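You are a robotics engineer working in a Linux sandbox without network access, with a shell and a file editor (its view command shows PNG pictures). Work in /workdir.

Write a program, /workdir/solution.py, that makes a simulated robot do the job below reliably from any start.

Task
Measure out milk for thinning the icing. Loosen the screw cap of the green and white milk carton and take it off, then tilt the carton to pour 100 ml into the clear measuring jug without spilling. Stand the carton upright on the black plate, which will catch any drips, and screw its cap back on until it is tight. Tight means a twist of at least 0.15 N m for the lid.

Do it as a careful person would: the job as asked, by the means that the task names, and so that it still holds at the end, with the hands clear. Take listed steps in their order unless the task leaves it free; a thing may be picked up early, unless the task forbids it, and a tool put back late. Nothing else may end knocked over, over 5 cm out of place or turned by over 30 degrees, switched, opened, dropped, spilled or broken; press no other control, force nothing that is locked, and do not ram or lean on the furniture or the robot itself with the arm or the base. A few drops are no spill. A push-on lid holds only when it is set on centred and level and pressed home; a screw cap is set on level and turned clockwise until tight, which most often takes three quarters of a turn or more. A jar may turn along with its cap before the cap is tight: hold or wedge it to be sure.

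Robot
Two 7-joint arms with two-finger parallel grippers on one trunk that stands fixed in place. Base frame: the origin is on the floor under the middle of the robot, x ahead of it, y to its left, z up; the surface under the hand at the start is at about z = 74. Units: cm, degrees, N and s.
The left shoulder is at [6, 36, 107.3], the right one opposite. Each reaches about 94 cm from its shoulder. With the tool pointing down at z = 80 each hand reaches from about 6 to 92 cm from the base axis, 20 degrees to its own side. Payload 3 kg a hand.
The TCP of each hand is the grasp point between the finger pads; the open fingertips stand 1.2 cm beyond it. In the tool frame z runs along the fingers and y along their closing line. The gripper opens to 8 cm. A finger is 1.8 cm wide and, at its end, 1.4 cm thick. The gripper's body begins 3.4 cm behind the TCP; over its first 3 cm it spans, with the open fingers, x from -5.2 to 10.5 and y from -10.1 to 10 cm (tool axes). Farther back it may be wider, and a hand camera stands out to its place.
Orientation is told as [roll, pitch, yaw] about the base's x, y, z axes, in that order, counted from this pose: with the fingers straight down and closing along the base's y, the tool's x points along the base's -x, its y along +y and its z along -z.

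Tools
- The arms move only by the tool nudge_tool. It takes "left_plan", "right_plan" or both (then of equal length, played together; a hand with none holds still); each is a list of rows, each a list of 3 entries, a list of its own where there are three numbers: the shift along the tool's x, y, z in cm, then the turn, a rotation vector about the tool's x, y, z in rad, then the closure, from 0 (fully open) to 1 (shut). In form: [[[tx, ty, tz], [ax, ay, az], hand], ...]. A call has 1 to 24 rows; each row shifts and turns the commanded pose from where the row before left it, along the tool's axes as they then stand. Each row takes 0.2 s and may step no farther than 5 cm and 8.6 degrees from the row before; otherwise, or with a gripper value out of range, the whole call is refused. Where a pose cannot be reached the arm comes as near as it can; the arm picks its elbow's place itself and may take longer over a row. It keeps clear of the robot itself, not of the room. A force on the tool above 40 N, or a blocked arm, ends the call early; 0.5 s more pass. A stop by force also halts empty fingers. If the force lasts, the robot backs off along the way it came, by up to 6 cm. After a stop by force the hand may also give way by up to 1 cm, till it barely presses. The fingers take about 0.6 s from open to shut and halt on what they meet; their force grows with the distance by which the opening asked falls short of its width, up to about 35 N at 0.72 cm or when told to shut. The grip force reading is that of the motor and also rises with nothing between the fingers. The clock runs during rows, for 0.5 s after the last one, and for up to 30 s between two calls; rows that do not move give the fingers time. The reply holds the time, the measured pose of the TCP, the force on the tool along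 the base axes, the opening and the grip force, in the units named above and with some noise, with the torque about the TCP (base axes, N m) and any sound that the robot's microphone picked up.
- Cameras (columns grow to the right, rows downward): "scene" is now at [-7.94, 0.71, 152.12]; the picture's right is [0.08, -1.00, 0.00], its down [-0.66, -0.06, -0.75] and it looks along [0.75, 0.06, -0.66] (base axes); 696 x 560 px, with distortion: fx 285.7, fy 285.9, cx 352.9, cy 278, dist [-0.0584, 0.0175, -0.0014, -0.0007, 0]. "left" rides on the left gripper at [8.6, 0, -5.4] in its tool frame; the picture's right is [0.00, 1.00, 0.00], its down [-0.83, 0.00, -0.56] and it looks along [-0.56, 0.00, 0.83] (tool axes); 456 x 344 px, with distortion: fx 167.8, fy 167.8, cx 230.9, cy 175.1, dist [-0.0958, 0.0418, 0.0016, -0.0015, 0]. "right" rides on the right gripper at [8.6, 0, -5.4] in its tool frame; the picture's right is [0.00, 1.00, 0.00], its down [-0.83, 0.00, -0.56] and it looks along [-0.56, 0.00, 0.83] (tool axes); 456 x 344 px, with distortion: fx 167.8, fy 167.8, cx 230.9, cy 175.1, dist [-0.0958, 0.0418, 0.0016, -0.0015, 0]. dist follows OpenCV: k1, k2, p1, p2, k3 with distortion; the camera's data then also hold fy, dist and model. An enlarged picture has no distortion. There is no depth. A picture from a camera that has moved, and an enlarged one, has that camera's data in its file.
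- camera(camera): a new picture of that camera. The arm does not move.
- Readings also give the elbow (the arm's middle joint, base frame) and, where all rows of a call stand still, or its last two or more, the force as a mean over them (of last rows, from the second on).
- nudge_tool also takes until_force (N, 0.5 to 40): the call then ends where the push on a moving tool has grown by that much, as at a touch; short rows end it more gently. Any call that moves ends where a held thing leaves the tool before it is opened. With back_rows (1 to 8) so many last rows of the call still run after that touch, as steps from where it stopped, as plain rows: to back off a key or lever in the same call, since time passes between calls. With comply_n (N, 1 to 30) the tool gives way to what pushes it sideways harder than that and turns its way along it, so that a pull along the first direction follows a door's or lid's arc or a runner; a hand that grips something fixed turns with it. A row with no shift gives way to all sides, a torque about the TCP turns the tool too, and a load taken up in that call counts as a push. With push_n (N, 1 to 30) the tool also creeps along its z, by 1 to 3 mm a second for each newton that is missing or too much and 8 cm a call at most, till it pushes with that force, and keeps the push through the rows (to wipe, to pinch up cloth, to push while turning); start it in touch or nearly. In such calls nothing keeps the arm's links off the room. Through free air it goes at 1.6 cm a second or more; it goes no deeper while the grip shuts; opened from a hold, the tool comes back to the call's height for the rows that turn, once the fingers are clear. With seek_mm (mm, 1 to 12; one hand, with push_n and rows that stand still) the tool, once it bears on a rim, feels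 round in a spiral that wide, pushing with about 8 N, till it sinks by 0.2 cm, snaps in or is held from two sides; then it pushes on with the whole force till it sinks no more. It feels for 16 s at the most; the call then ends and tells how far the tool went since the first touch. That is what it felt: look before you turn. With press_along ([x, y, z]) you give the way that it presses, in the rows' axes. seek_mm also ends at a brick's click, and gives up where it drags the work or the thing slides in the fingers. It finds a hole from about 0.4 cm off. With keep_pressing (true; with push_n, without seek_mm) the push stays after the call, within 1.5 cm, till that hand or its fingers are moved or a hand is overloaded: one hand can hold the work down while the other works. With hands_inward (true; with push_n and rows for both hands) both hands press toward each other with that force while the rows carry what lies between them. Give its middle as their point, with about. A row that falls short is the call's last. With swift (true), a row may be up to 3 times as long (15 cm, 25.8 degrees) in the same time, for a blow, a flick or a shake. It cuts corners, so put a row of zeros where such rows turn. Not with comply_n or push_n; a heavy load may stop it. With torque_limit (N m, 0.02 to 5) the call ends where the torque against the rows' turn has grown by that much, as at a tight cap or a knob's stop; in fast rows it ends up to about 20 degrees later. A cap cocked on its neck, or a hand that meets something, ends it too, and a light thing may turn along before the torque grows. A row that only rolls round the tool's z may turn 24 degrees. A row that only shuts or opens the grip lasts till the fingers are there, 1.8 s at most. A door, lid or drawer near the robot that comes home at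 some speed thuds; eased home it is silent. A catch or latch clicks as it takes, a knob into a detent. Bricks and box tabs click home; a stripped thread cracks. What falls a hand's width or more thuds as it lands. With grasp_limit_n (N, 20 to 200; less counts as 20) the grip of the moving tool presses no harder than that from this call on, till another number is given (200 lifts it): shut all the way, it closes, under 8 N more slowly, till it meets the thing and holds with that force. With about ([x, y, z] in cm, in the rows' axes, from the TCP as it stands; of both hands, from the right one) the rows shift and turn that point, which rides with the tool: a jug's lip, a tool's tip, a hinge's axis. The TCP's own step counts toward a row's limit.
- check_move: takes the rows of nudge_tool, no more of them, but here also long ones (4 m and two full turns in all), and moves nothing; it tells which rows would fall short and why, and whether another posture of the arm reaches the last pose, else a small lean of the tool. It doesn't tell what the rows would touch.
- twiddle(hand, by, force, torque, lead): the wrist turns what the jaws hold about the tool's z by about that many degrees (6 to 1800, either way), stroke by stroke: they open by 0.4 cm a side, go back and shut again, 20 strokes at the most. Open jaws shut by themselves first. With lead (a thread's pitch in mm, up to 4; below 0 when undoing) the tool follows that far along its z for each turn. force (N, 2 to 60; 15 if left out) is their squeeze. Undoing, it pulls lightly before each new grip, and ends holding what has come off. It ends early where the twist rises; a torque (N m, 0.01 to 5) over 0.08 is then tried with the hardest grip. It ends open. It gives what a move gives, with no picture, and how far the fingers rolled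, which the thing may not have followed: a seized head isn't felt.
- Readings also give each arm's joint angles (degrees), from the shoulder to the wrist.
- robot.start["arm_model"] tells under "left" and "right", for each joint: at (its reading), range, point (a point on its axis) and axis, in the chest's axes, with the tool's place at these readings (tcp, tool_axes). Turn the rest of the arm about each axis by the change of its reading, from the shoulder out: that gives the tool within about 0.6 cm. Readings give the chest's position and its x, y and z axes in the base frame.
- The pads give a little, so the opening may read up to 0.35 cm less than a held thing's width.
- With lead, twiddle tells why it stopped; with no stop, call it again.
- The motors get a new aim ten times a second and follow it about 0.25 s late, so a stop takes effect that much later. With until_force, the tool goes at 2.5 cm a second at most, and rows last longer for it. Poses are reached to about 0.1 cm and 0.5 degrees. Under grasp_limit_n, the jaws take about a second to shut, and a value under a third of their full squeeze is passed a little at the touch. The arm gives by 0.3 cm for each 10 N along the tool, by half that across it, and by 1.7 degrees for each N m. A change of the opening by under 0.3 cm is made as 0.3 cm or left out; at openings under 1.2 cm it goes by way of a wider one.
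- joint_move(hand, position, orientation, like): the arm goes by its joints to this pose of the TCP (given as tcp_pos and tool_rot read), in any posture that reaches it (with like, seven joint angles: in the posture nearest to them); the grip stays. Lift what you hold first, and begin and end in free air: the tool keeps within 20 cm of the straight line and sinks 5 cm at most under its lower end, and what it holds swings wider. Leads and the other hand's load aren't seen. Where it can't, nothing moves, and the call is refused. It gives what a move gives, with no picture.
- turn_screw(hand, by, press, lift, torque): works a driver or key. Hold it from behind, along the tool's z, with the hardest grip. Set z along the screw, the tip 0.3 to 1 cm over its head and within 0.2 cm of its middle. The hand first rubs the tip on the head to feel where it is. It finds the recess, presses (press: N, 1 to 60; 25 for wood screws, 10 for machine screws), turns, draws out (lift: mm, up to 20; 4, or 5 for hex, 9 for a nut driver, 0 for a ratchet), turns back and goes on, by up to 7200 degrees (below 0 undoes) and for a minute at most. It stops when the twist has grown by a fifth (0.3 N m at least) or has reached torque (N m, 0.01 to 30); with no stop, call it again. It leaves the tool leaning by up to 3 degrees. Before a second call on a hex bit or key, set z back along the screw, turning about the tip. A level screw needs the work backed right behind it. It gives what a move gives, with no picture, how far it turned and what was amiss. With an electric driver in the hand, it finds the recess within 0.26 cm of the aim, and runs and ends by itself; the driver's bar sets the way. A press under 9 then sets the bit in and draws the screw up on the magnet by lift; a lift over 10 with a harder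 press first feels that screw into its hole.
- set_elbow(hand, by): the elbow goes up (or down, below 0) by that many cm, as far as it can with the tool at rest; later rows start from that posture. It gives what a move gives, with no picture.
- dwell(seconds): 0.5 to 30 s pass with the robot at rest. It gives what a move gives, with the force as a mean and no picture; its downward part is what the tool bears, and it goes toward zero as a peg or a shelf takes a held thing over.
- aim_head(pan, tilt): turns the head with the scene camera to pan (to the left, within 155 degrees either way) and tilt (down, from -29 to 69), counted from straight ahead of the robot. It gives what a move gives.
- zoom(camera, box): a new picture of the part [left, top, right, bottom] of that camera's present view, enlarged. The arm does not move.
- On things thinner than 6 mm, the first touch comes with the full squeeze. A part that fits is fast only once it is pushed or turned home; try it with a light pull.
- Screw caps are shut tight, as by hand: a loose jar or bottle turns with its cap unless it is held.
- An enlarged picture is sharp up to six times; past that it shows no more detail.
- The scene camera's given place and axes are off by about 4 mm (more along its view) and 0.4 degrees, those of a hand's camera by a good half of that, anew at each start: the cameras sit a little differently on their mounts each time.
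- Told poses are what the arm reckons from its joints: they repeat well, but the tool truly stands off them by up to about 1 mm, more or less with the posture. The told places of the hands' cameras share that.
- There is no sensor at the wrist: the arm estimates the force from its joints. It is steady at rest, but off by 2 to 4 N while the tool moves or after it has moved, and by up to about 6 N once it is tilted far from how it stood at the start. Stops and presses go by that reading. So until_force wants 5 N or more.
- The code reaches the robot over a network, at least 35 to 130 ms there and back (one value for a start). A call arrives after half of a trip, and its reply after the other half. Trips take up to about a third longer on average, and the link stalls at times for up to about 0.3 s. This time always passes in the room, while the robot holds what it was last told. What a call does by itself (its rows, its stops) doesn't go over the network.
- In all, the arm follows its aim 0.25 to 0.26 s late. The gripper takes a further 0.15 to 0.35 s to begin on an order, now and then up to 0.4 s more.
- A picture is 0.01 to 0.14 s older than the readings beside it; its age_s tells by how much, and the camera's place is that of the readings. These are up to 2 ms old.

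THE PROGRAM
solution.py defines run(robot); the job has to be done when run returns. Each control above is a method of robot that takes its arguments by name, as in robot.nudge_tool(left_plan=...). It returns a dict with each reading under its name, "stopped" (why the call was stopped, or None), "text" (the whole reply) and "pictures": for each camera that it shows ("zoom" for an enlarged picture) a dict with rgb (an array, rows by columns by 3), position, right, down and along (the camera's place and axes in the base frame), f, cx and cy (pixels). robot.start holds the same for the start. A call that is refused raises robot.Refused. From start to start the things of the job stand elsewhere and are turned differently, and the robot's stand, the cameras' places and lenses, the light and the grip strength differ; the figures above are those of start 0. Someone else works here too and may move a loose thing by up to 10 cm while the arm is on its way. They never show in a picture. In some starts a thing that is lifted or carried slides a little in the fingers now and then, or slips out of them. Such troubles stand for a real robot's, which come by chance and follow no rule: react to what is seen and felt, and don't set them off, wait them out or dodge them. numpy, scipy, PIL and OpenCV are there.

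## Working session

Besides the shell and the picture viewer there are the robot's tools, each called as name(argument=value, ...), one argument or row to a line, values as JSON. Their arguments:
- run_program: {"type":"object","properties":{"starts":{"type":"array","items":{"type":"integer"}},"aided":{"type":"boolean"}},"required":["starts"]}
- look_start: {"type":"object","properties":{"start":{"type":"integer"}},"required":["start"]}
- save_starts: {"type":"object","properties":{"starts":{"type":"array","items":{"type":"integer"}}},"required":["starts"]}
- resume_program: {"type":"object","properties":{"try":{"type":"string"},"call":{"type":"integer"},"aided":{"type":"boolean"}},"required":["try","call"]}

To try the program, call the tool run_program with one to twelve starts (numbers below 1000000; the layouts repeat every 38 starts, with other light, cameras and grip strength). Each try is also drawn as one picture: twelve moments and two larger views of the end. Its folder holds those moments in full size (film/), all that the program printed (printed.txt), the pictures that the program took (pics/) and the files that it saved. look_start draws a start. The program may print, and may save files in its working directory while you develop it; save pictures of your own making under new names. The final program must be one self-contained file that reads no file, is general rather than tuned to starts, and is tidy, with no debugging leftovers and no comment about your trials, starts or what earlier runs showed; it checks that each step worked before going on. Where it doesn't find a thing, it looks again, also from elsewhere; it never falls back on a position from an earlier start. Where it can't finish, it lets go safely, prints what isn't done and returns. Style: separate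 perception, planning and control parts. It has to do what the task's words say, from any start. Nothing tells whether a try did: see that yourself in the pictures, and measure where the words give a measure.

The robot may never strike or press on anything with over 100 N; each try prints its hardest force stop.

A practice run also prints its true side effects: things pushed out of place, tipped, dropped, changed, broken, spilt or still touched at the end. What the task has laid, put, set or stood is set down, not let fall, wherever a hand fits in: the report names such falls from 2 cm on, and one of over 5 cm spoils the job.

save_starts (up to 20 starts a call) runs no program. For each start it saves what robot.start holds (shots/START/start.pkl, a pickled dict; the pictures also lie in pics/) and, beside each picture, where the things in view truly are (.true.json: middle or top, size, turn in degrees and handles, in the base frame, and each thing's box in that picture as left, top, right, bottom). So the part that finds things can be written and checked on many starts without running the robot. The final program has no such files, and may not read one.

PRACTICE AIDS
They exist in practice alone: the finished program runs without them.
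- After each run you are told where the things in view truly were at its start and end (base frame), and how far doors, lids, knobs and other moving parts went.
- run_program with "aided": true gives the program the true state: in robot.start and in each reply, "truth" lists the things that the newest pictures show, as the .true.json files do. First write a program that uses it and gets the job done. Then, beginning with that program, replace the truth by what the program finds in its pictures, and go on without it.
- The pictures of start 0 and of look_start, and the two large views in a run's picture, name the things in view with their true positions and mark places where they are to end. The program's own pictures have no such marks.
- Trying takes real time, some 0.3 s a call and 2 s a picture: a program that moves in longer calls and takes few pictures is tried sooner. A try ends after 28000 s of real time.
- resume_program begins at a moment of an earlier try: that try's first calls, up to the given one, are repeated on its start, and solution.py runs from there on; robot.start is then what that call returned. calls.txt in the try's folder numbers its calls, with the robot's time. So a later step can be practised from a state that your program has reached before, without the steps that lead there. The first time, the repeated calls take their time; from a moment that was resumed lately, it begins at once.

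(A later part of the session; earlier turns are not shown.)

```bash
cd /workdir; cat src/a_head.py; cat src/d_act.py | head -330
```

```text
"""Measure 100 ml of milk from a screw-cap carton into a clear jug, then stand the
carton on the black plate and screw its cap back on.

The right hand holds and tilts the carton. The left hand works the cap, which waits on
the table during the pour, and its camera reads the level in the jug.
Units are cm, degrees, N and ml; a pose is a 4 x 4 matrix in the base frame.
"""
import copy
import itertools
from dataclasses import dataclass
from functools import cached_property

import cv2
import numpy as np
from scipy.ndimage import gaussian_filter1d, map_coordinates, maximum_filter1d
from scipy.optimize import least_squares, minimize
from scipy.spatial.transform import Rotation

# ------------------------------------------------------------------ the things
TARGET_ML = 100.0
TABLE = 74.0
WORK_AREA = ((40.0, 92.0), (-62.0, 36.0))      # x and y range that is searched
WORK_CORNERS = np.array(list(itertools.product(*WORK_AREA, (TABLE, TABLE + 24))))

CARTON_HALF, CARTON_TOP = 3.45, 22.1           # heights count from the carton's foot
FACE_HALF = 3.22                               # of a face, up to its rounded edges
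FLANGE_HEIGHT, FLANGE_RADIUS = 22.2, 1.6       # the white ring round the neck
LIP_HEIGHT, LIP_RADIUS = 23.3, 1.1
CAP_TOP, CAP_RADIUS, CAP_HEIGHT = 23.6, 1.35, 1.1
NECK_SHUT, NECK_BARE = 0.32, 1.18              # the white that shows over the flange, with and without the cap
CAP_PROFILE = ((1.33, -0.55), (1.33, 0.4), (1.2, 0.55))        # radius and height from its middle
CARTON_BALLS = np.array([(0, 0, z, 4.9) for z in (3, 7, 11, 15, 19.5)])

JUG_HEIGHT, JUG_FOOT_RADIUS, JUG_FLARE = 14.5, 5.07, 0.063
JUG_FLOOR, JUG_FLOOR_RADIUS = 0.27, 4.79
HANDLE_REACH, HANDLE_HALF_WIDTH, SPOUT_REACH = 10.4, 1.1, 6.9
HANDLE_LINE = np.array([(6.6, 13.7), (7.6, 13.7), (8.6, 13.6), (9.5, 13.0), (9.9, 12.0)]      # reach and height
                       + [(9.5 + 0.035 * height, height) for height in range(11, 3, -1)])

PLATE_RADIUS, PLATE_RIM, PLATE_FLOOR = 9.9, 2.0, 0.6


class Trouble(Exception):
    """A step has not worked and can't be mended."""


# -------------------------------------------------------------------- geometry
X, Y, Z = np.eye(3)
FINGERS_DOWN = np.diag([-1.0, 1.0, -1.0])


def unit(v):
    return v / np.linalg.norm(v, axis=-1, keepdims=True)


def wrap(angle, period=360.0):
    return (angle + period / 2) % period - period / 2


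def heading_of(v):
    return float(np.degrees(np.arctan2(v[1], v[0])))


def towards(heading):
    """Level unit vectors at the given headings."""
    a = np.radians(heading)
    return np.stack([np.cos(a), np.sin(a), np.zeros_like(a)], -1)


def at_height(xy, z):
    return np.array([xy[0], xy[1], z], float)


def turn(axis, angle):
    """Rotation matrix about a unit axis."""
    x, y, z = axis
    c, s = np.cos(np.radians(angle)), np.sin(np.radians(angle))
    k = 1 - c
    return np.array([[c + x * x * k, x * y * k - z * s, x * z * k + y * s],
                     [y * x * k + z * s, c + y * y * k, y * z * k - x * s],
                     [z * x * k - y * s, z * y * k + x * s, c + z * z * k]])


def rotation_vector(rotation):
    return Rotation.from_matrix(rotation).as_rotvec()


def roll_pitch_yaw(rotation):
    """Angles about the fixed x, y and z axes; with a pitch of 90 degrees any yaw will do."""
    yaw = heading_of(rotation[:, 0])
    rest = turn(Z, -yaw) @ rotation
    return [heading_of((rest[1, 1], -rest[1, 2])), heading_of((rest[0, 0], -rest[2, 0])), yaw]


def pose(place, rotation=np.eye(3)):
    matrix = np.eye(4)
    matrix[:3, :3], matrix[:3, 3] = rotation, place
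    return matrix


def place_of(matrix):
    return matrix[:3, 3]


def shifted(matrix, shift):
    return pose(place_of(matrix) + shift, matrix[:3, :3])


def carry(matrix, points):
    """Points given in a pose's own axes, in the frame of that pose."""
    return np.asarray(points) @ matrix[:3, :3].T + place_of(matrix)


def blend(start, end, part):
    """The pose that part of the way from start to end."""
    spin = Rotation.from_rotvec(part * rotation_vector(start[:3, :3].T @ end[:3, :3])).as_matrix()
    return pose(place_of(start) + part * (place_of(end) - place_of(start)), start[:3, :3] @ spin)


def separation(start, end):
    """The distance and the angle between two poses."""
    spin = rotation_vector(start[:3, :3].T @ end[:3, :3])
    return float(np.linalg.norm(place_of(end) - place_of(start))), float(np.degrees(np.linalg.norm(spin)))


def between(start, end, step, swing):
    """Poses from start (left out) to end, at most step cm and swing degrees apart."""
    distance, angle = separation(start, end)
    count = max(1, int(np.ceil(max(distance / step, angle / swing))))
    return [blend(start, end, (i + 1) / count) for i in range(count)]


def ring(centre, radius, headings):
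    return centre + np.asarray(radius)[..., None] * towards(np.asarray(headings, float))


def box_surface(low, high, spacing):
    """Points that cover the faces of a box."""
    axes = [np.linspace(a, b, int(np.ceil((b - a) / spacing)) + 1) for a, b in zip(low, high)]
    points = np.stack(np.meshgrid(*axes), -1).reshape(-1, 3)
    return points[(np.isclose(points, low) | np.isclose(points, high)).any(1)]


def box_distance(points, low, high):
    out = np.maximum(np.asarray(low) - points, points - np.asarray(high))
    return np.linalg.norm(np.maximum(out, 0), axis=-1) + np.minimum(out.max(-1), 0)


def jug_radius(height):
    return JUG_FOOT_RADIUS + JUG_FLARE * height


@dataclass
class Carton:
    """The carton standing upright; yaw is the heading of one of its faces."""
    foot: np.ndarray
    yaw: float

    def distance(self, points):
        local = (points - self.foot) @ turn(Z, self.yaw)
        return box_distance(local, (-CARTON_HALF, -CARTON_HALF, 0), (CARTON_HALF, CARTON_HALF, CAP_TOP))

    def balls(self):
        return CARTON_BALLS + np.r_[self.foot, 0]


@dataclass
class Jug:
    """foot is the middle of the jug's round base, handle the heading of its handle."""
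    foot: np.ndarray
    handle: float

    def distance(self, points):
        local = (points - self.foot) @ turn(Z, self.handle)
        side = np.hypot(local[..., 0], local[..., 1]) - jug_radius(np.clip(local[..., 2], 0, JUG_HEIGHT))
        over = local[..., 2] - JUG_HEIGHT
        body = np.hypot(np.maximum(side, 0), np.maximum(over, 0)) + np.minimum(np.maximum(side, over), 0)
        handle = box_distance(local, (0, -HANDLE_HALF_WIDTH, 3), (HANDLE_REACH, HANDLE_HALF_WIDTH, JUG_HEIGHT - 0.3))
        spout = box_distance(local, (-SPOUT_REACH, -0.8, JUG_HEIGHT - 1.5), (0, 0.8, JUG_HEIGHT))
        return np.minimum(body, np.minimum(handle, spout))

    def balls(self):
        return np.array([(*self.foot + height * Z, jug_radius(height) + 1.2) for height in (2.0, 7.0, 12.0)])


@dataclass
class Plate:
    foot: np.ndarray

    def distance(self, points):
        local = points - self.foot
        side, over = np.hypot(local[..., 0], local[..., 1]) - PLATE_RADIUS, local[..., 2] - PLATE_RIM
        return np.hypot(np.maximum(side, 0), np.maximum(over, 0)) + np.minimum(np.maximum(side, over), 0)


# ===================================================================== CONTROL
FREE_AIR = (4.0, 7.0)       # cm and degrees for each row of 0.2 s
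CAREFUL = (2.0, 4.0)
CREEP = (0.8, 2.0)
FEEL = (0.15, 1.0)
SLIDE_LIMIT = 1.3           # a carton that has slid farther in the fingers is gripped anew
CAP_TORQUE = 0.3            # N m, twice what counts as tight
THREAD_PITCH = 3.0          # mm
CAP_CLOSURE = 0.38          # leaves the left fingers about a centimetre from either side of the cap
LOST_HOLD = "left the tool"         # in the reason for a stop; the left arm then goes on without the cap


class Slipped(Exception):
    """The carton no longer sits in the fingers as the plan needs it."""


class Rig:
    """The robot's controls, in terms of poses in the base frame."""

    def __init__(self, robot):
        self.robot, self.state = robot, dict(robot.start)
        self.closure = {"left": 0.0, "right": 0.0}
        self.cameras = {name: View(picture) for name, picture in robot.start["pictures"].items()}
        self.mounts = {hand: np.linalg.inv(self.tool(hand)) @ pose(self.cameras[hand].eye, self.cameras[hand].axes)
                       for hand in self.closure}
        self.offsets = {hand: camera_offset(self.cameras[hand], self.tool(hand)) for hand in self.closure}

    def call(self, name, **arguments):
        reply = getattr(self.robot, name)(**arguments)
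        self.state.update(reply)
        return reply

    def tool(self, hand):
        rotation = Rotation.from_euler("xyz", self.state[hand + "_tool_rot"], degrees=True).as_matrix()
        return pose(self.state[hand + "_tcp_pos"], rotation @ FINGERS_DOWN)

    def joints(self, hand):
        return np.array(self.state[hand + "_joint angles"], float)

    def opening(self, hand):
        return float(self.state[hand + "_opening"])

    def play(self, hand, poses, **options):
        """One call with a row for each pose; tells why it stopped early, if it did."""
        last, rows = self.tool(hand), []
        for goal in poses:
            step = np.linalg.inv(last) @ goal
            rows.append([place_of(step).tolist(), rotation_vector(step[:3, :3]).tolist(), self.closure[hand]])
            last = goal
        stop = self.call("nudge_tool", **{hand + "_plan": rows}, **options)["stopped"]
        if hand == "left" and LOST_HOLD in (stop or ""):
            nearest = np.argmin([sum(separation(self.tool(hand), goal)) for goal in poses])
            return self.play(hand, poses[nearest:], **options)
        return stop

    def legs(self, hand, route, pace, rows=20):
        """The route cut into calls of evenly long rows, each eased in and out."""
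        knots, marks = [self.tool(hand), *route], [0.0]
        for start, end in zip(knots, knots[1:]):
            distance, angle = separation(start, end)
            marks.append(marks[-1] + max(distance / pace[0], angle / pace[1], 1e-3))
        bounds = np.linspace(0, marks[-1], 1 + int(np.ceil(marks[-1] / rows)))
        for begin, end in zip(bounds, bounds[1:]):
            count = int(np.ceil(end - begin))
            speeds = np.r_[0.3, 0.7, np.ones(count - 2), 0.7, 0.3] if count > 2 else np.r_[0.5, np.ones(count - 1), 0.5]
            places = np.interp(begin + (end - begin) * np.cumsum(speeds) / speeds.sum(), marks, np.arange(len(knots)))
            spans = np.minimum(places.astype(int), len(route) - 1)
            yield [blend(knots[i], knots[i + 1], place - i) for i, place in zip(spans, places)]

    def travel(self, hand, route, pace=FREE_AIR, **options):
        """Moves through the poses; tells why it stopped early, if it did."""
        for leg in self.legs(hand, route, pace):
            stop = self.play(hand, leg, **options)
            if stop:
                return stop
            distance, angle = separation(self.tool(hand), leg[-1])
            if distance > 0.8 or angle > 3:
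                return f"it fell {distance:.1f} cm and {angle:.0f} degrees short"
        return None

    def move(self, hand, route, pace=FREE_AIR):
        stop = self.travel(hand, route, pace)
        if stop:
            raise Trouble(f"the {hand} arm did not get through: {stop}")

    def grip(self, hand, closure):
        self.closure[hand] = closure
        self.call("nudge_tool", **{hand + "_plan": [[[0, 0, 0], [0, 0, 0], closure]] * 3})
        return self.opening(hand)

    def swing(self, hand, goal, posture):
        angles = roll_pitch_yaw(goal[:3, :3] @ FINGERS_DOWN)
        stop = self.call("joint_move", hand=hand, position=place_of(goal).tolist(), orientation=angles,
                         like=np.asarray(posture).tolist())["stopped"]
        if LOST_HOLD in (stop or ""):
            self.swing(hand, goal, posture)
        elif stop:
            raise Trouble(f"the {hand} arm did not get through: {stop}")

    def wait(self, seconds):
        self.call("dwell", seconds=seconds)

    def view_of(self, camera, picture, blocked):
        view = View(picture, blocked)
        if camera in self.offsets:
            view.eye += self.tool(camera)[:3, :3] @ self.offsets[camera]
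        return view

    def picture(self, camera, blocked=None):
        self.cameras[camera] = self.view_of(camera, self.call("camera", camera=camera)["pictures"][camera], blocked)
        return self.cameras[camera]

    def close_up(self, camera, points, blocked=None):
        """An enlarged picture of the part of the view that holds the points."""
        view = copy.copy(self.cameras[camera])
        if camera in self.mounts:
            mount = self.tool(camera) @ self.mounts[camera]
            view.eye, view.axes = place_of(mount), mount[:3, :3]
        pixels = np.clip(view.project(points), 0, view.size)
        half = view.size * np.clip((np.ptp(pixels, axis=0) / view.size).max(), 1 / 6, 1) / 2
        middle = np.clip((pixels.min(0) + pixels.max(0)) / 2, half, view.size - half)
        box = [int(round(edge)) for edge in (*(middle - half), *(middle + half))]
        return self.view_of(camera, self.call("zoom", camera=camera, box=box)["pictures"]["zoom"], blocked)


def around(centre, radius, low, high):
    """Points that span an upright cylinder."""
    return np.vstack([ring(centre + height * Z, radius, np.arange(0, 360, 30)) for height in (low, high)])


class Job:
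    def __init__(self, robot):
        self.rig, self.planner = Rig(robot), Planner(robot.start)
        self.carton = self.jug = self.plate = self.bare = None
        self.hold = self.watch = None       # while the right hand has the carton
        self.misses = 0                     # approaches in a row that did not find the carton's face
        self.track, self.tilt = None, 0.0   # while the carton is tilted
        self.onset = GAUGE_TILT             # the greatest tilt so far
        self.gauge, self.poured = None, 0.0
        self.cap = None                     # the cap's pose while it is known to lie on the table
        self.to_do = {self.uncap: "take the cap off", self.pour: "pour 100 ml",
                      self.stand_on_plate: "stand the carton on the plate", self.recap: "screw the cap on tight"}

    def run(self):
        self.survey()
        for step in list(self.to_do):
            self.persist(step)
        for _ in range(3):
            self.withdraw()
            if self.stands_on_plate():
                return
            self.to_do[self.stand_on_plate] = "stand the carton on the plate"
            self.persist(self.stand_on_plate)
        raise Trouble("the carton does not stay on the plate")

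    def persist(self, step):
        """Tries a step, each time with the carton in the right hand, till it tells that it has worked."""
        for _ in range(8):
            try:
                if self.hold is None:
                    self.take_carton()
                if step():
                    del self.to_do[step]
                    return
            except Slipped:
                self.let_go()
        raise Trouble("several attempts failed")

    # ---------------------------------------------------------------- looking
    def right_balls(self):
        return self.planner.right.shape(self.rig.joints("right"), self.hold)

    def obstacles(self, camera):
        """Balls for all that may stand between a camera and the table."""
        balls = [self.planner.left.shape(self.rig.joints("left"))] if camera != "left" else []
        balls += [self.right_balls()] if camera != "right" else []
        if camera != "scene":
            side = self.rig.opening(camera) / 2 + 0.7
            fingers = np.array([(0, y, z) for y in (-side, side) for z in (0.4, -1.2, -2.8)])
            balls.append(np.c_[carry(self.rig.tool(camera), fingers), np.full(len(fingers), 1.7)])
        return np.vstack(balls)

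    def close_up(self, camera, points):
        return self.rig.close_up(camera, points, self.obstacles(camera))

    def ground(self, place):
        """The height of what a thing at that place stands on."""
        on_plate = np.linalg.norm(place[:2] - self.plate.foot[:2]) < PLATE_RADIUS - 1
        return TABLE + PLATE_FLOOR * on_plate

    def room(self, places):
        """How much free table lies round each of the places."""
        gaps = [self.bare(places), self.jug.distance(places + 8 * Z), self.plate.distance(places + Z)]
        if self.cap is not None:
            gaps.append(np.linalg.norm(places - place_of(self.cap), axis=1) - 3 * CAP_RADIUS)
        return np.min(gaps, axis=0)

    def survey(self):
        """Finds the carton, the jug and the plate, looking from other places if need be."""
        self.rig.call("aim_head", pan=-8.0, tilt=45.0)
        for shift in ((0, 0, 0), (9, 5, 4), (-4, -8, 6)):
            for hand, goal in SURVEY_POSES.items():
                self.rise(hand)
                self.rig.move(hand, [shifted(goal, shift)])
            self.rig.picture("scene")
            views = [self.close_up("scene", WORK_CORNERS)]
            views += [self.rig.picture(hand, self.obstacles(hand)) for hand in SURVEY_POSES]
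            carton = find_carton(views)
            if carton is None:
                continue
            for view in views:
                view.blocked = np.vstack([view.blocked, carton.balls()])
            plate, jug = find_plate(views), find_jug(views)
            if plate is None or jug is None:
                continue
            details = [self.close_up(camera, around(jug.foot, HANDLE_REACH + 2, 0, JUG_HEIGHT))
                       for camera in ("scene", "left", "right")]
            for view in details:
                view.blocked = np.vstack([view.blocked, carton.balls()])
            jug = fit_jug(details, jug)
            if jug is not None:
                for view in views:
                    view.blocked = np.vstack([view.blocked, jug.balls()])
                self.jug, self.plate, self.bare = jug, plate, bare_table(views, carton, plate)
                self.carton = Carton(at_height(carton.foot, self.ground(carton.foot)), carton.yaw)
                return
        raise Trouble("the carton, the jug and the plate were not all found")

    def look_again(self, thing, radius, height, find, fit):
        """The jug or the plate, as the scene camera has it or else the left one from above."""
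        outline, round_it = around(thing.foot, radius, 0, height), around(thing.foot, radius + 12, 0, height)
        found = find([self.close_up("scene", round_it)], thing.foot)
        if found is not None and np.linalg.norm(found.foot - thing.foot) < 1.8:
            return thing
        for attempt in range(4):
            self.park_left()
            routes = self.planner.lookouts(self.rig.joints("left"), outline, self.right_balls())
            if attempt >= len(routes):
                break
            self.rig.move("left", routes[attempt])
            found = find([self.close_up("left", round_it)], thing.foot)
            if found is not None:
                outline = around(found.foot, radius + 2, 0, height)
                found = fit([self.close_up(camera, outline) for camera in ("left", "scene")], found)
            if found is not None:
                return thing if np.linalg.norm(found.foot - thing.foot) < 1.2 else found
        return None

    def look_at_jug(self):
        return self.look_again(self.jug, HANDLE_REACH, JUG_HEIGHT, find_jug, fit_jug)

    def look_at_plate(self):
        return self.look_again(self.plate, PLATE_RADIUS, PLATE_RIM, find_plate, fit_plate)

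    def rise(self, hand):
        start = self.rig.tool(hand)
        if start[2, 3] < READY_Z - 0.5:
            stop = self.rig.travel(hand, [raised_to(start, READY_Z)])
            if self.rig.tool(hand)[2, 3] < CROSS_Z:
                raise Trouble(f"the {hand} hand did not get clear: {stop}")

    def park_left(self):
        """Out of the way, and in the posture that the plans start from."""
        rig, planner = self.rig, self.planner
        if np.abs(rig.joints("left") - planner.parked_joints).max() < 10:
            return
        self.rise("left")
        if planner.parking_gap(rig.joints("left"), self.right_balls()) < ARM_GAP:
            start = rig.tool("left")
            rig.move("left", [pose(place_of(blend(start, LEFT_PARK, 0.5)), start[:3, :3])])
        rig.swing("left", LEFT_PARK, planner.parked_joints)

    def unwind_left(self):
        """Turns the left hand about its fingers to the middle of its last joint's range."""
        start, by = self.rig.tool("left"), -20.0 - self.rig.joints("left")[6]
        if abs(by) > 45:
            self.rig.move("left", [start @ pose(np.zeros(3), turn(Z, -by * part)) for part in (0.5, 1)])

    # ------------------------------------------------------------- the carton
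    def needs(self):
        return [step in self.to_do for step in (self.pour, self.stand_on_plate)]

    def take_carton(self):
        """Ends with a low grasp of the standing carton from which the rest of the job can be done."""
        self.park_left()
        for _ in range(10):
            final = self.planner.final_grasp(self.carton, self.jug, self.plate, *self.needs())
            grasp = final or self.planner.any_grasp(self.carton, self.jug, self.plate)
            if grasp is None:
                raise Trouble("no grasp of the carton is in reach")
            if self.grasp_carton(grasp):
                if final or not any(self.needs()):
                    return
                self.shift_carton()
        raise Trouble("the carton could not be gripped")

    def grasp_carton(self, grasp):
        """False, with the hand up and clear, if the carton wasn't where the plan had it."""
        rig, planned, heading = self.rig, self.carton, grasp.heading
        ready = raised_to(grasp_pose(planned.foot, heading, grasp.height, STAND_OFF), READY_Z)
        if np.abs(rig.joints("right") - grasp.ready).max() > 12:
            clear = self.planner.swing_gap(rig.joints("right"), grasp.ready, [planned, self.jug]) > 4
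            if not clear:
                rig.move("right", [shifted(rig.tool("right"), 8 * Z)])
            rig.swing("right", ready if clear else shifted(ready, 10 * Z), grasp.ready)
        for z in (READY_Z, planned.foot[2] + CAP_TOP + LOOK_GAP):
            rig.move("right", [raised_to(grasp_pose(self.carton.foot, heading, grasp.height, STAND_OFF), z)])
            seen = self.look_at_carton()
            heading = grasp.heading + wrap(self.carton.yaw - grasp.heading, 90)
            if not seen or np.linalg.norm(self.carton.foot - planned.foot) > 1.2 or abs(heading - grasp.heading) > 6:
                self.rise("right")
                return False
        rig.move("right", [raised_to(grasp_pose(self.carton.foot, heading, grasp.height, STAND_OFF), z)])
        return self.close_in(heading, grasp.height, ((STAND_OFF, CAREFUL), (5.5, CREEP)))

    def close_in(self, heading, height, stages):
        """Grips the carton after a look at its face from each stand-off; else backs off and gives False."""
        rig, foot = self.rig, self.carton.foot
        for back, pace in stages:
            stop = rig.travel("right", [grasp_pose(foot, heading, height, back)], pace)
            foot = None if stop else fit_face(rig.picture("right"), foot, heading, max(0.5, 0.8 - 0.15 * self.misses))
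            if foot is None:
                self.misses += 1
                return self.back_off()
        self.carton, self.misses = Carton(foot, heading), 0
        route = [grasp_pose(foot, heading, height, back), grasp_pose(foot, heading, height)]
        if rig.travel("right", route, CREEP, until_force=8.0) or abs(rig.grip("right", 1.0) - 2 * CARTON_HALF) > 0.35:
            return self.back_off()
        self.hold = hold_at(height)
        self.watch = SlideWatch(rig.picture("right"), rig.tool("right"), self.hold)
```

```bash
cd /workdir; sed -n 330,760p src/d_act.py
```

```text
        self.watch = SlideWatch(rig.picture("right"), rig.tool("right"), self.hold)
        return True

    def look_at_carton(self):
        """From above, with the right camera; if it isn't in view there, by a new survey, and gives False."""
        rig = self.rig
        found = find_carton([rig.picture("right", self.obstacles("right"))], self.carton.foot)
        if found is not None:
            found = Carton(at_height(found.foot, self.ground(found.foot)), found.yaw)
            found = fit_carton([self.close_up("right", around(found.foot, 6.5, CARTON_TOP, CAP_TOP))], found)
        if found is None:
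            self.clear_right()
            self.survey()
            self.park_left()
            return False
        self.carton = found
        return True

    def clear_right(self):
        """Takes the empty right hand up and out of the way."""
        self.rig.move("right", [raised_to(self.rig.tool("right"), READY_Z + 6)])
        self.rig.swing("right", SURVEY_POSES["right"], (0, -20, 0, 125, 0, 80, 0))

    def back_off(self):
        """Opens the right hand and takes it back and up, away from the standing carton."""
        rig = self.rig
        rig.grip("right", 0.0)
        self.hold = self.watch = None
        tool = rig.tool("right")
        ahead = towards(heading_of(tool[:3, 2]))
        back = np.clip(STAND_OFF + GRIP_SHORT - (self.carton.foot - place_of(tool)) @ ahead, 0, STAND_OFF)
        clear = shifted(tool, -back * ahead)
        rig.move("right", [clear], CREEP)
        rig.move("right", [pose(at_height(place_of(clear), READY_Z), level_hand(heading_of(ahead)))])
        return False

    def check_hold(self, strict=True):
        """Measures how the carton sits in the fingers now."""
        rig = self.rig
        if abs(rig.opening("right") - 2 * CARTON_HALF) > 0.6:
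            foot = place_of(rig.tool("right") @ self.hold)
            self.carton = Carton(at_height(foot, self.ground(foot)), self.carton.yaw)
            self.hold = self.watch = None
            raise Slipped
        slide = self.watch and self.watch.slide(rig.picture("right"), rig.tool("right"))
        if slide is not None:
            self.hold = shifted(self.watch.hold, -slide * X)
        elif self.watch and self.track is None:       # it may have slid till it bears
            foot = place_of(rig.tool("right") @ self.hold)
            self.hold, self.watch = shifted(self.hold, -np.clip(foot[2] - self.ground(foot), 0, 6) * X), None
        if strict and (slide is None or slide > SLIDE_LIMIT):
            raise Slipped

    def carry_along(self, route, strict=True):
        """Carries the carton in short legs and looks after each how it sits."""
        for leg in self.rig.legs("right", route, CAREFUL, rows=7):
            stop = self.rig.play("right", leg)
            self.check_hold(strict)
            if stop or separation(self.rig.tool("right"), leg[-1])[0] > 1.5:
                raise Trouble(f"the carton did not get through: {stop or 'out of reach'}")

    def set_down(self, foot, heading):
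        """Lowers the carton till it bears, and lets it settle between the opened fingers."""
        rig = self.rig
        goal = standing_pose(foot, heading, self.hold)
        rig.move("right", [raised_to(goal, max(rig.tool("right")[2, 3], goal[2, 3]))], CREEP)
        lowest = shifted(goal, -(1.5 if self.watch else 7.5) * Z)
        for _ in range(3):
            if not rig.travel("right", [lowest], CREEP, until_force=7.0):
                raise Trouble("the carton met nothing to stand on")
            if rig.tool("right")[2, 3] < goal[2, 3] + 0.9:
                break
        rig.grip("right", 0.0)
        self.carton, self.hold, self.watch = Carton(foot, heading), None, None

    def shift_carton(self):
        """Stands the carton on a free spot and lets go of it."""
        way = self.planner.onto_free_spot(self.rig.joints("right"), self.hold, self.jug, self.plate, self.room, self.needs())
        if way is None:
            raise Trouble("there is no free spot for the carton")
        foot = at_height(place_of(way.route[-1] @ self.hold), TABLE)
        self.carry_along(way.route[:-1], strict=self.watch is not None)
        self.set_down(foot, way.heading)
        self.back_off()

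    def let_go(self):
        """Stands the carton where it is if it can stand there, else on a free spot, and leaves it."""
        self.bring_upright()
        self.park_left()
        try:
            if self.hold is not None:
                self.check_hold(strict=False)
                held = self.rig.tool("right") @ self.hold
                foot = at_height(place_of(held), self.ground(place_of(held)))
                known = min(np.linalg.norm(foot - self.carton.foot) + 2, np.linalg.norm(foot - self.plate.foot)) < 3.5
                if not known and self.room(foot[None])[0] < 5.0:
                    self.watch = None
                    return self.shift_carton()
                self.set_down(foot, heading_of(held[:3, 0]))
        except Slipped:
            pass
        self.back_off()

    # ---------------------------------------------------------------- the cap
    def neck_view(self):
        view = self.rig.close_up("left", around(self.carton.foot, 5.5, CARTON_TOP, CAP_TOP))
        flange = fit_flange(view, self.carton.foot)
        if flange is None:
            raise Trouble("the carton's neck was not seen")
        return view, flange

    def find_neck(self, wrists):
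        """Corrects the carton's place by its neck. That is seen from above with the hand turned
        two ways, which takes out the error in the camera's mount."""
        rig = self.rig
        for _ in range(3):
            foot, equations, readings = self.carton.foot, [], []
            for wrist in wrists:
                goal = pose(foot + (CAP_TOP + LOOK_GAP) * Z, down_hand(self.planner.left_bearing(foot) + wrist))
                rig.move("left", self.planner.across(rig.tool("left"), goal))
                equations.append(np.c_[np.eye(2), rig.tool("left")[:2, :2]])
                readings.append(self.neck_view()[1][:2])
            middle = np.linalg.lstsq(np.vstack(equations), np.concatenate(readings), rcond=None)[0][:2]
            self.carton = Carton(at_height(middle, foot[2]), self.carton.yaw)
            if np.linalg.norm(self.carton.foot - foot) < 1.0:
                return
        raise Trouble("the carton's neck was not found")

    def has_cap(self):
        return self.rig.closure["left"] == 1.0 and abs(self.rig.opening("left") - 2 * CAP_RADIUS) < 0.35

    def held_cap(self):
        """The cap's middle in the left hand's axes; None unless it sits level between the pads."""
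        tool = self.rig.tool("left")
        seen = cap_in_hand(self.rig.close_up("left", carry(tool, around(np.zeros(3), 2.3, -0.8, 2.0))), tool)
        if seen is None or abs(seen[0][0]) > 0.45 or not 0.2 < seen[0][2] < 1.25 or abs(seen[1] - 2) > 6:
            return None
        return seen[0]

    def unscrew(self, shown):
        """From above the cap, under which so much neck shows: grips it, undoes it and lifts it."""
        rig = self.rig
        over = rig.tool("left")
        over = pose(at_height(self.carton.foot, over[2, 3]), over[:3, :3])
        rig.closure["left"] = 0.0
        rig.move("left", [over, raised_to(over, self.carton.foot[2] + CAP_TOP + 0.1 + max(0.0, shown - NECK_SHUT))], CREEP)
        rig.grip("left", 1.0)
        for _ in range(3):
            if not self.has_cap() or rig.call("twiddle", hand="left", by=-720.0, force=35.0, lead=-THREAD_PITCH)["stopped"]:
                break
        if not self.has_cap() or rig.travel("left", [raised_to(rig.tool("left"), over[2, 3])], CREEP, until_force=8.0):
            rig.grip("left", 0.0)
            rig.move("left", [raised_to(rig.tool("left"), over[2, 3])], CREEP)
        self.unwind_left()

    def uncap(self):
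        self.find_neck((10, -90))
        shown = neck_shown(*self.neck_view())
        if shown > NECK_BARE:
            return True
        self.unscrew(shown)
        if not self.has_cap():
            return False
        self.put_cap_down()
        return True

    def put_cap_down(self):
        """Stands the cap on the table; it stays in the hand if no free spot is found."""
        rig, planner = self.rig, self.planner
        way = self.hold is not None and planner.onto_plate(rig.joints("right"), self.hold, self.plate, self.jug)
        route = planner.to_cap_spot(rig.joints("left"), rig.joints("right"), self.carton, self.jug, self.room,
                                    lambda spot: not way or planner.reaches_after(way, self.hold, spot, self.jug))
        if route is None:
            return
        rig.move("left", route[:-1] + [shifted(route[-1], 0.8 * Z)], CAREFUL)
        rig.travel("left", [shifted(route[-1], -0.3 * Z)], FEEL, until_force=6.0)
        if rig.tool("left")[2, 3] > route[-1][2, 3] + 0.45:       # that isn't the table
            return rig.move("left", [route[-2]], CAREFUL)
        rig.grip("left", CAP_CLOSURE)
        self.cap = pose(place_of(route[-1]) - PICK_HEIGHT * Z)
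        rig.move("left", [shifted(route[-1], LOOK_GAP * Z)], CREEP)
        rig.grip("left", 0.0)
        if not self.look_at_cap():
            self.cap = None
        self.rise("left")

    def look_at_cap(self):
        """With the left camera, from close above."""
        place = place_of(self.cap)
        for radius in (4.0, MAY_MOVE):
            caps = find_caps(self.rig.close_up("left", around(place, radius, 0, 1)), place, self.ground)
            if caps:
                self.cap = caps[0]
                return True
        return False

    def search_cap(self):
        """Seeks the cap on the whole table, from the head and from several places of the left hand."""
        rig, wrong = self.rig, self.cap
        self.park_left()
        for attempt in range(5):
            if attempt:
                targets = around(self.carton.foot + 14 * towards(90.0 * attempt), 10.0, -self.carton.foot[2] + TABLE, 1)
                for route in self.planner.lookouts(rig.joints("left"), targets, self.right_balls())[:1]:
                    rig.move("left", route)
            view = rig.picture("left") if attempt else self.close_up("scene", WORK_CORNERS)
            caps = [cap for cap in find_caps(view, None, self.ground) if wrong is None or separation(cap, wrong)[0] > 2.5]
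            self.park_left()
            if caps:
                self.cap = caps[0]
                return
        raise Trouble("the cap was not found")

    def way_to_cap(self):
        """The left hand's way down to the cap; the right hand gives way if there is none."""
        rig = self.rig
        for _ in range(2):
            route = self.planner.down_to(rig.joints("left"), place_of(self.cap), [self.carton, self.jug],
                                         self.planner.right.shape(rig.joints("right")))
            if route is not None:
                return route
            self.let_go()
            self.clear_right()
        raise Trouble("the cap lies out of reach")

    def pick_cap(self):
        """Ends with the cap in the left hand, higher than the carton."""
        rig = self.rig
        for _ in range(8):
            rig.closure["left"] = 0.0
            if self.cap is None:
                self.search_cap()
            self.rise("left")
            route, expected = self.way_to_cap(), self.cap
            rig.move("left", route[:-1] + [shifted(route[-1], LOOK_GAP * Z)])
            if not self.look_at_cap():
                self.search_cap()
            elif separation(self.cap, expected)[0] < 1.2:
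                grasp = pose(place_of(self.cap) + PICK_HEIGHT * Z, route[-1][:3, :3])
                rig.closure["left"] = CAP_CLOSURE
                rig.move("left", [shifted(grasp, 3.0 * Z), shifted(grasp, 1.2 * Z)], CREEP)
                rig.travel("left", [shifted(grasp, 0.1 * Z)], FEEL, until_force=6.0)
                rig.grip("left", 1.0)
                if self.has_cap() and self.held_cap() is not None:
                    rig.move("left", [raised_to(grasp, CROSS_Z)], CAREFUL)
                    self.unwind_left()
                    if self.has_cap():
                        self.cap = None
                        return
                rig.grip("left", 0.0)
        raise Trouble("the cap could not be picked up")

    def recap(self):
        """Screws the cap on; if it then isn't down and tight, takes it off again."""
        rig = self.rig
        if not self.has_cap():
            self.pick_cap()
        if self.hold is None:
            return False
        self.find_neck((-80, 20))
        held, over = self.held_cap(), rig.tool("left")
        stop = None
        if held is not None:
            stop = self.screw_on(held)
        elif self.has_cap():
            self.put_cap_down()
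            return False
        rig.grip("left", 0.0)
        rig.move("left", [raised_to(rig.tool("left"), over[2, 3])], CREEP)
        shown = neck_shown(*self.neck_view())
        if shown < NECK_SHUT + 0.17 and "rose to the torque" in (stop or ""):
            return True
        if shown < NECK_BARE:
            self.unscrew(shown)
        return False

    def screw_on(self, held):
        """Sets the cap on the neck and turns it; tells why the turning stopped."""
        rig = self.rig
        seat = pose(self.carton.foot + (LIP_HEIGHT + CAP_HEIGHT / 2 + held[2]) * Z, rig.tool("left")[:3, :3])
        rig.move("left", [shifted(seat, 1.0 * Z)], CREEP)
        rig.move("left", [shifted(seat, 0.4 * Z)], CREEP)
        rig.play("left", [rig.tool("left")] * 12, push_n=6.0)
        for _ in range(2):
            stop = rig.call("twiddle", hand="left", by=540.0, force=15.0, lead=THREAD_PITCH, torque=CAP_TORQUE)["stopped"]
            if stop:
                break
        return stop

    # --------------------------------------------------------------- the pour
    def pour(self):
        rig = self.rig
        self.park_left()
        self.jug = self.look_at_jug() or self.jug
        pour, gauge_route = self.planner.pour_with_gauge(rig.joints("right"), self.hold, self.jug, self.plate)
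        if pour is None:
            raise Slipped
        self.park_left()
        self.carry_along(pour.route)
        seen = find_jug([self.close_up("scene", around(self.jug.foot, HANDLE_REACH + 12, 0, JUG_HEIGHT))], self.jug.foot)
        if seen is not None and np.linalg.norm(seen.foot - self.jug.foot) > 2.5:
            return False
        rig.move("left", gauge_route)
        self.track = pour.track
        self.carry_along([self.track.pose_at(self.jug, self.hold, 0.0)])
        self.tilt_to(GAUGE_TILT, CAREFUL)
        self.gauge = LevelGauge(self.level_view(), self.jug)
        in_place = self.gauge.contrast > 0.38
        if in_place:
            self.meter_out()
        self.bring_upright()
        return in_place

    def level_view(self):
        return self.rig.close_up("left", around(self.jug.foot, JUG_FOOT_RADIUS + 2.0, -0.5, 4.0))

    def tilt_to(self, tilt, pace, watched=True):
        """Follows the pouring track; on the way up, in stages with a look at the carton after each."""
        while abs(tilt - self.tilt) > 1e-3:
            stage = self.tilt + np.clip(tilt - self.tilt, -60, 15)
            tilts = np.linspace(self.tilt, stage, 2 + int(abs(stage - self.tilt) / 3))[1:]
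            self.rig.move("right", [self.track.pose_at(self.jug, self.hold, t) for t in tilts], pace)
            self.tilt = stage
            if watched:
                self.check_hold(strict=self.poured == 0)

    def bring_upright(self):
        if self.track is not None and self.hold is not None:
            self.tilt_to(0.0, CAREFUL, watched=False)
            self.rig.move("right", [shifted(self.rig.tool("right"),
                                            WAIT_GAP * towards(self.track.heading + 90 * self.track.side))], CAREFUL)
        self.track, self.tilt = None, 0.0

    def meter_out(self):
        """Pours till just short of the mark, lets the milk settle and tops it up."""
        self.run_to(TARGET_ML - 9)
        for _ in range(5):
            self.tilt_to(self.onset - 8, CAREFUL, watched=False)
            self.rig.wait(4.0)
            self.poured = self.gauge.read(self.level_view())
            if self.poured > TARGET_ML - 4.5:
                break
            self.run_to(TARGET_ML - 5)
        if abs(self.poured - TARGET_ML) > 12:
            print(f"The jug holds about {self.poured:.0f} ml instead of {TARGET_ML:.0f}.")

    def run_to(self, ml):
        """Tilts in steps that each let out a known amount, until the level is at ml."""
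        weighed = self.poured
        while self.poured < ml:
            if self.onset >= MAX_TILT:
                raise Trouble(f"the carton ran dry at {self.poured:.0f} ml")
            if weighed > self.poured + 45:
                raise Trouble("milk leaves the carton but doesn't show in the jug")
            if self.tilt < self.onset:
                self.tilt_to(self.onset - 2, (1.0, 1.5), watched=False)
            self.onset = tilt_to_pour(self.onset, np.clip(0.6 * (ml + 3 - self.poured), 6, 33))
            self.tilt_to(self.onset, (0.6, np.interp(self.onset, (55, 72), (1.5, 0.4))))
            weighed += self.watch_level(ml)

    def watch_level(self, ml):
        """Reads the level until it has stopped rising or is at ml. Gives the weight, in ml,
        that the carton has clearly lost meanwhile."""
        readings, forces = [self.poured], []
        for _ in range(10):
            self.rig.wait(1.0)
            forces.append(self.rig.state["right_mean force"][2])
            readings.append(self.gauge.read(self.level_view()))
            self.poured = readings[-1] if readings[-1] > ml + 3 else float(np.mean(readings[1:][-2:]))
            least = 4 if self.poured > 0 else 2 if self.tilt > 65 else 1
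            if self.poured >= ml or (len(forces) >= least and readings[-1] - readings[-1 - min(least, 3)] < 3):
                break
        lost = 100 * (forces[-1] - forces[0])
        return lost if lost > 7 else 0.0

    # ---------------------------------------------------------------- the end
    def stand_on_plate(self):
        """Picks the cap up first if the carton would then be in the way."""
        rig, planner = self.rig, self.planner
        self.park_left()
        self.plate = self.look_at_plate() or self.plate
        way = planner.onto_plate(rig.joints("right"), self.hold, self.plate, self.jug)
        if way is None:
            raise Slipped
        if self.recap in self.to_do and not self.has_cap():
            if self.cap is None or not planner.reaches_after(way, self.hold, place_of(self.cap), self.jug):
                self.pick_cap()
            if self.hold is None:
                return False
        foot = place_of(way.route[-1] @ self.hold)
        self.park_left()
        self.carry_along(way.route[:-1])
        if (self.look_at_plate() or self.plate) is not self.plate:
            return False
        self.set_down(foot, way.heading)
        self.close_in(way.heading, GRIP_HEIGHT, ((5.5, CREEP),))
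        return True

    def withdraw(self):
        self.park_left()
        self.back_off()

    def stands_on_plate(self):
        self.look_at_carton()
        self.plate = self.look_at_plate() or self.plate
        return np.linalg.norm((self.carton.foot - self.plate.foot)[:2]) < 4.0

    def give_up(self):
        """Stands down whatever is held, as far as that still works."""
        steps = [self.bring_upright]
        if self.has_cap():
            steps += [lambda: self.rise("left"), self.put_cap_down]
        if self.hold is not None:
            steps.append(self.let_go)
        for step in steps:
            try:
                step()
            except (Trouble, Slipped, self.rig.robot.Refused) as trouble:
                print(f"While letting go: {trouble}")


def run(robot):
    job = Job(robot)
    try:
        job.run()
    except (Trouble, robot.Refused) as trouble:
        print(f"Not done: {', '.join(job.to_do.values()) or 'the last check'} ({trouble})")
        job.give_up()
```

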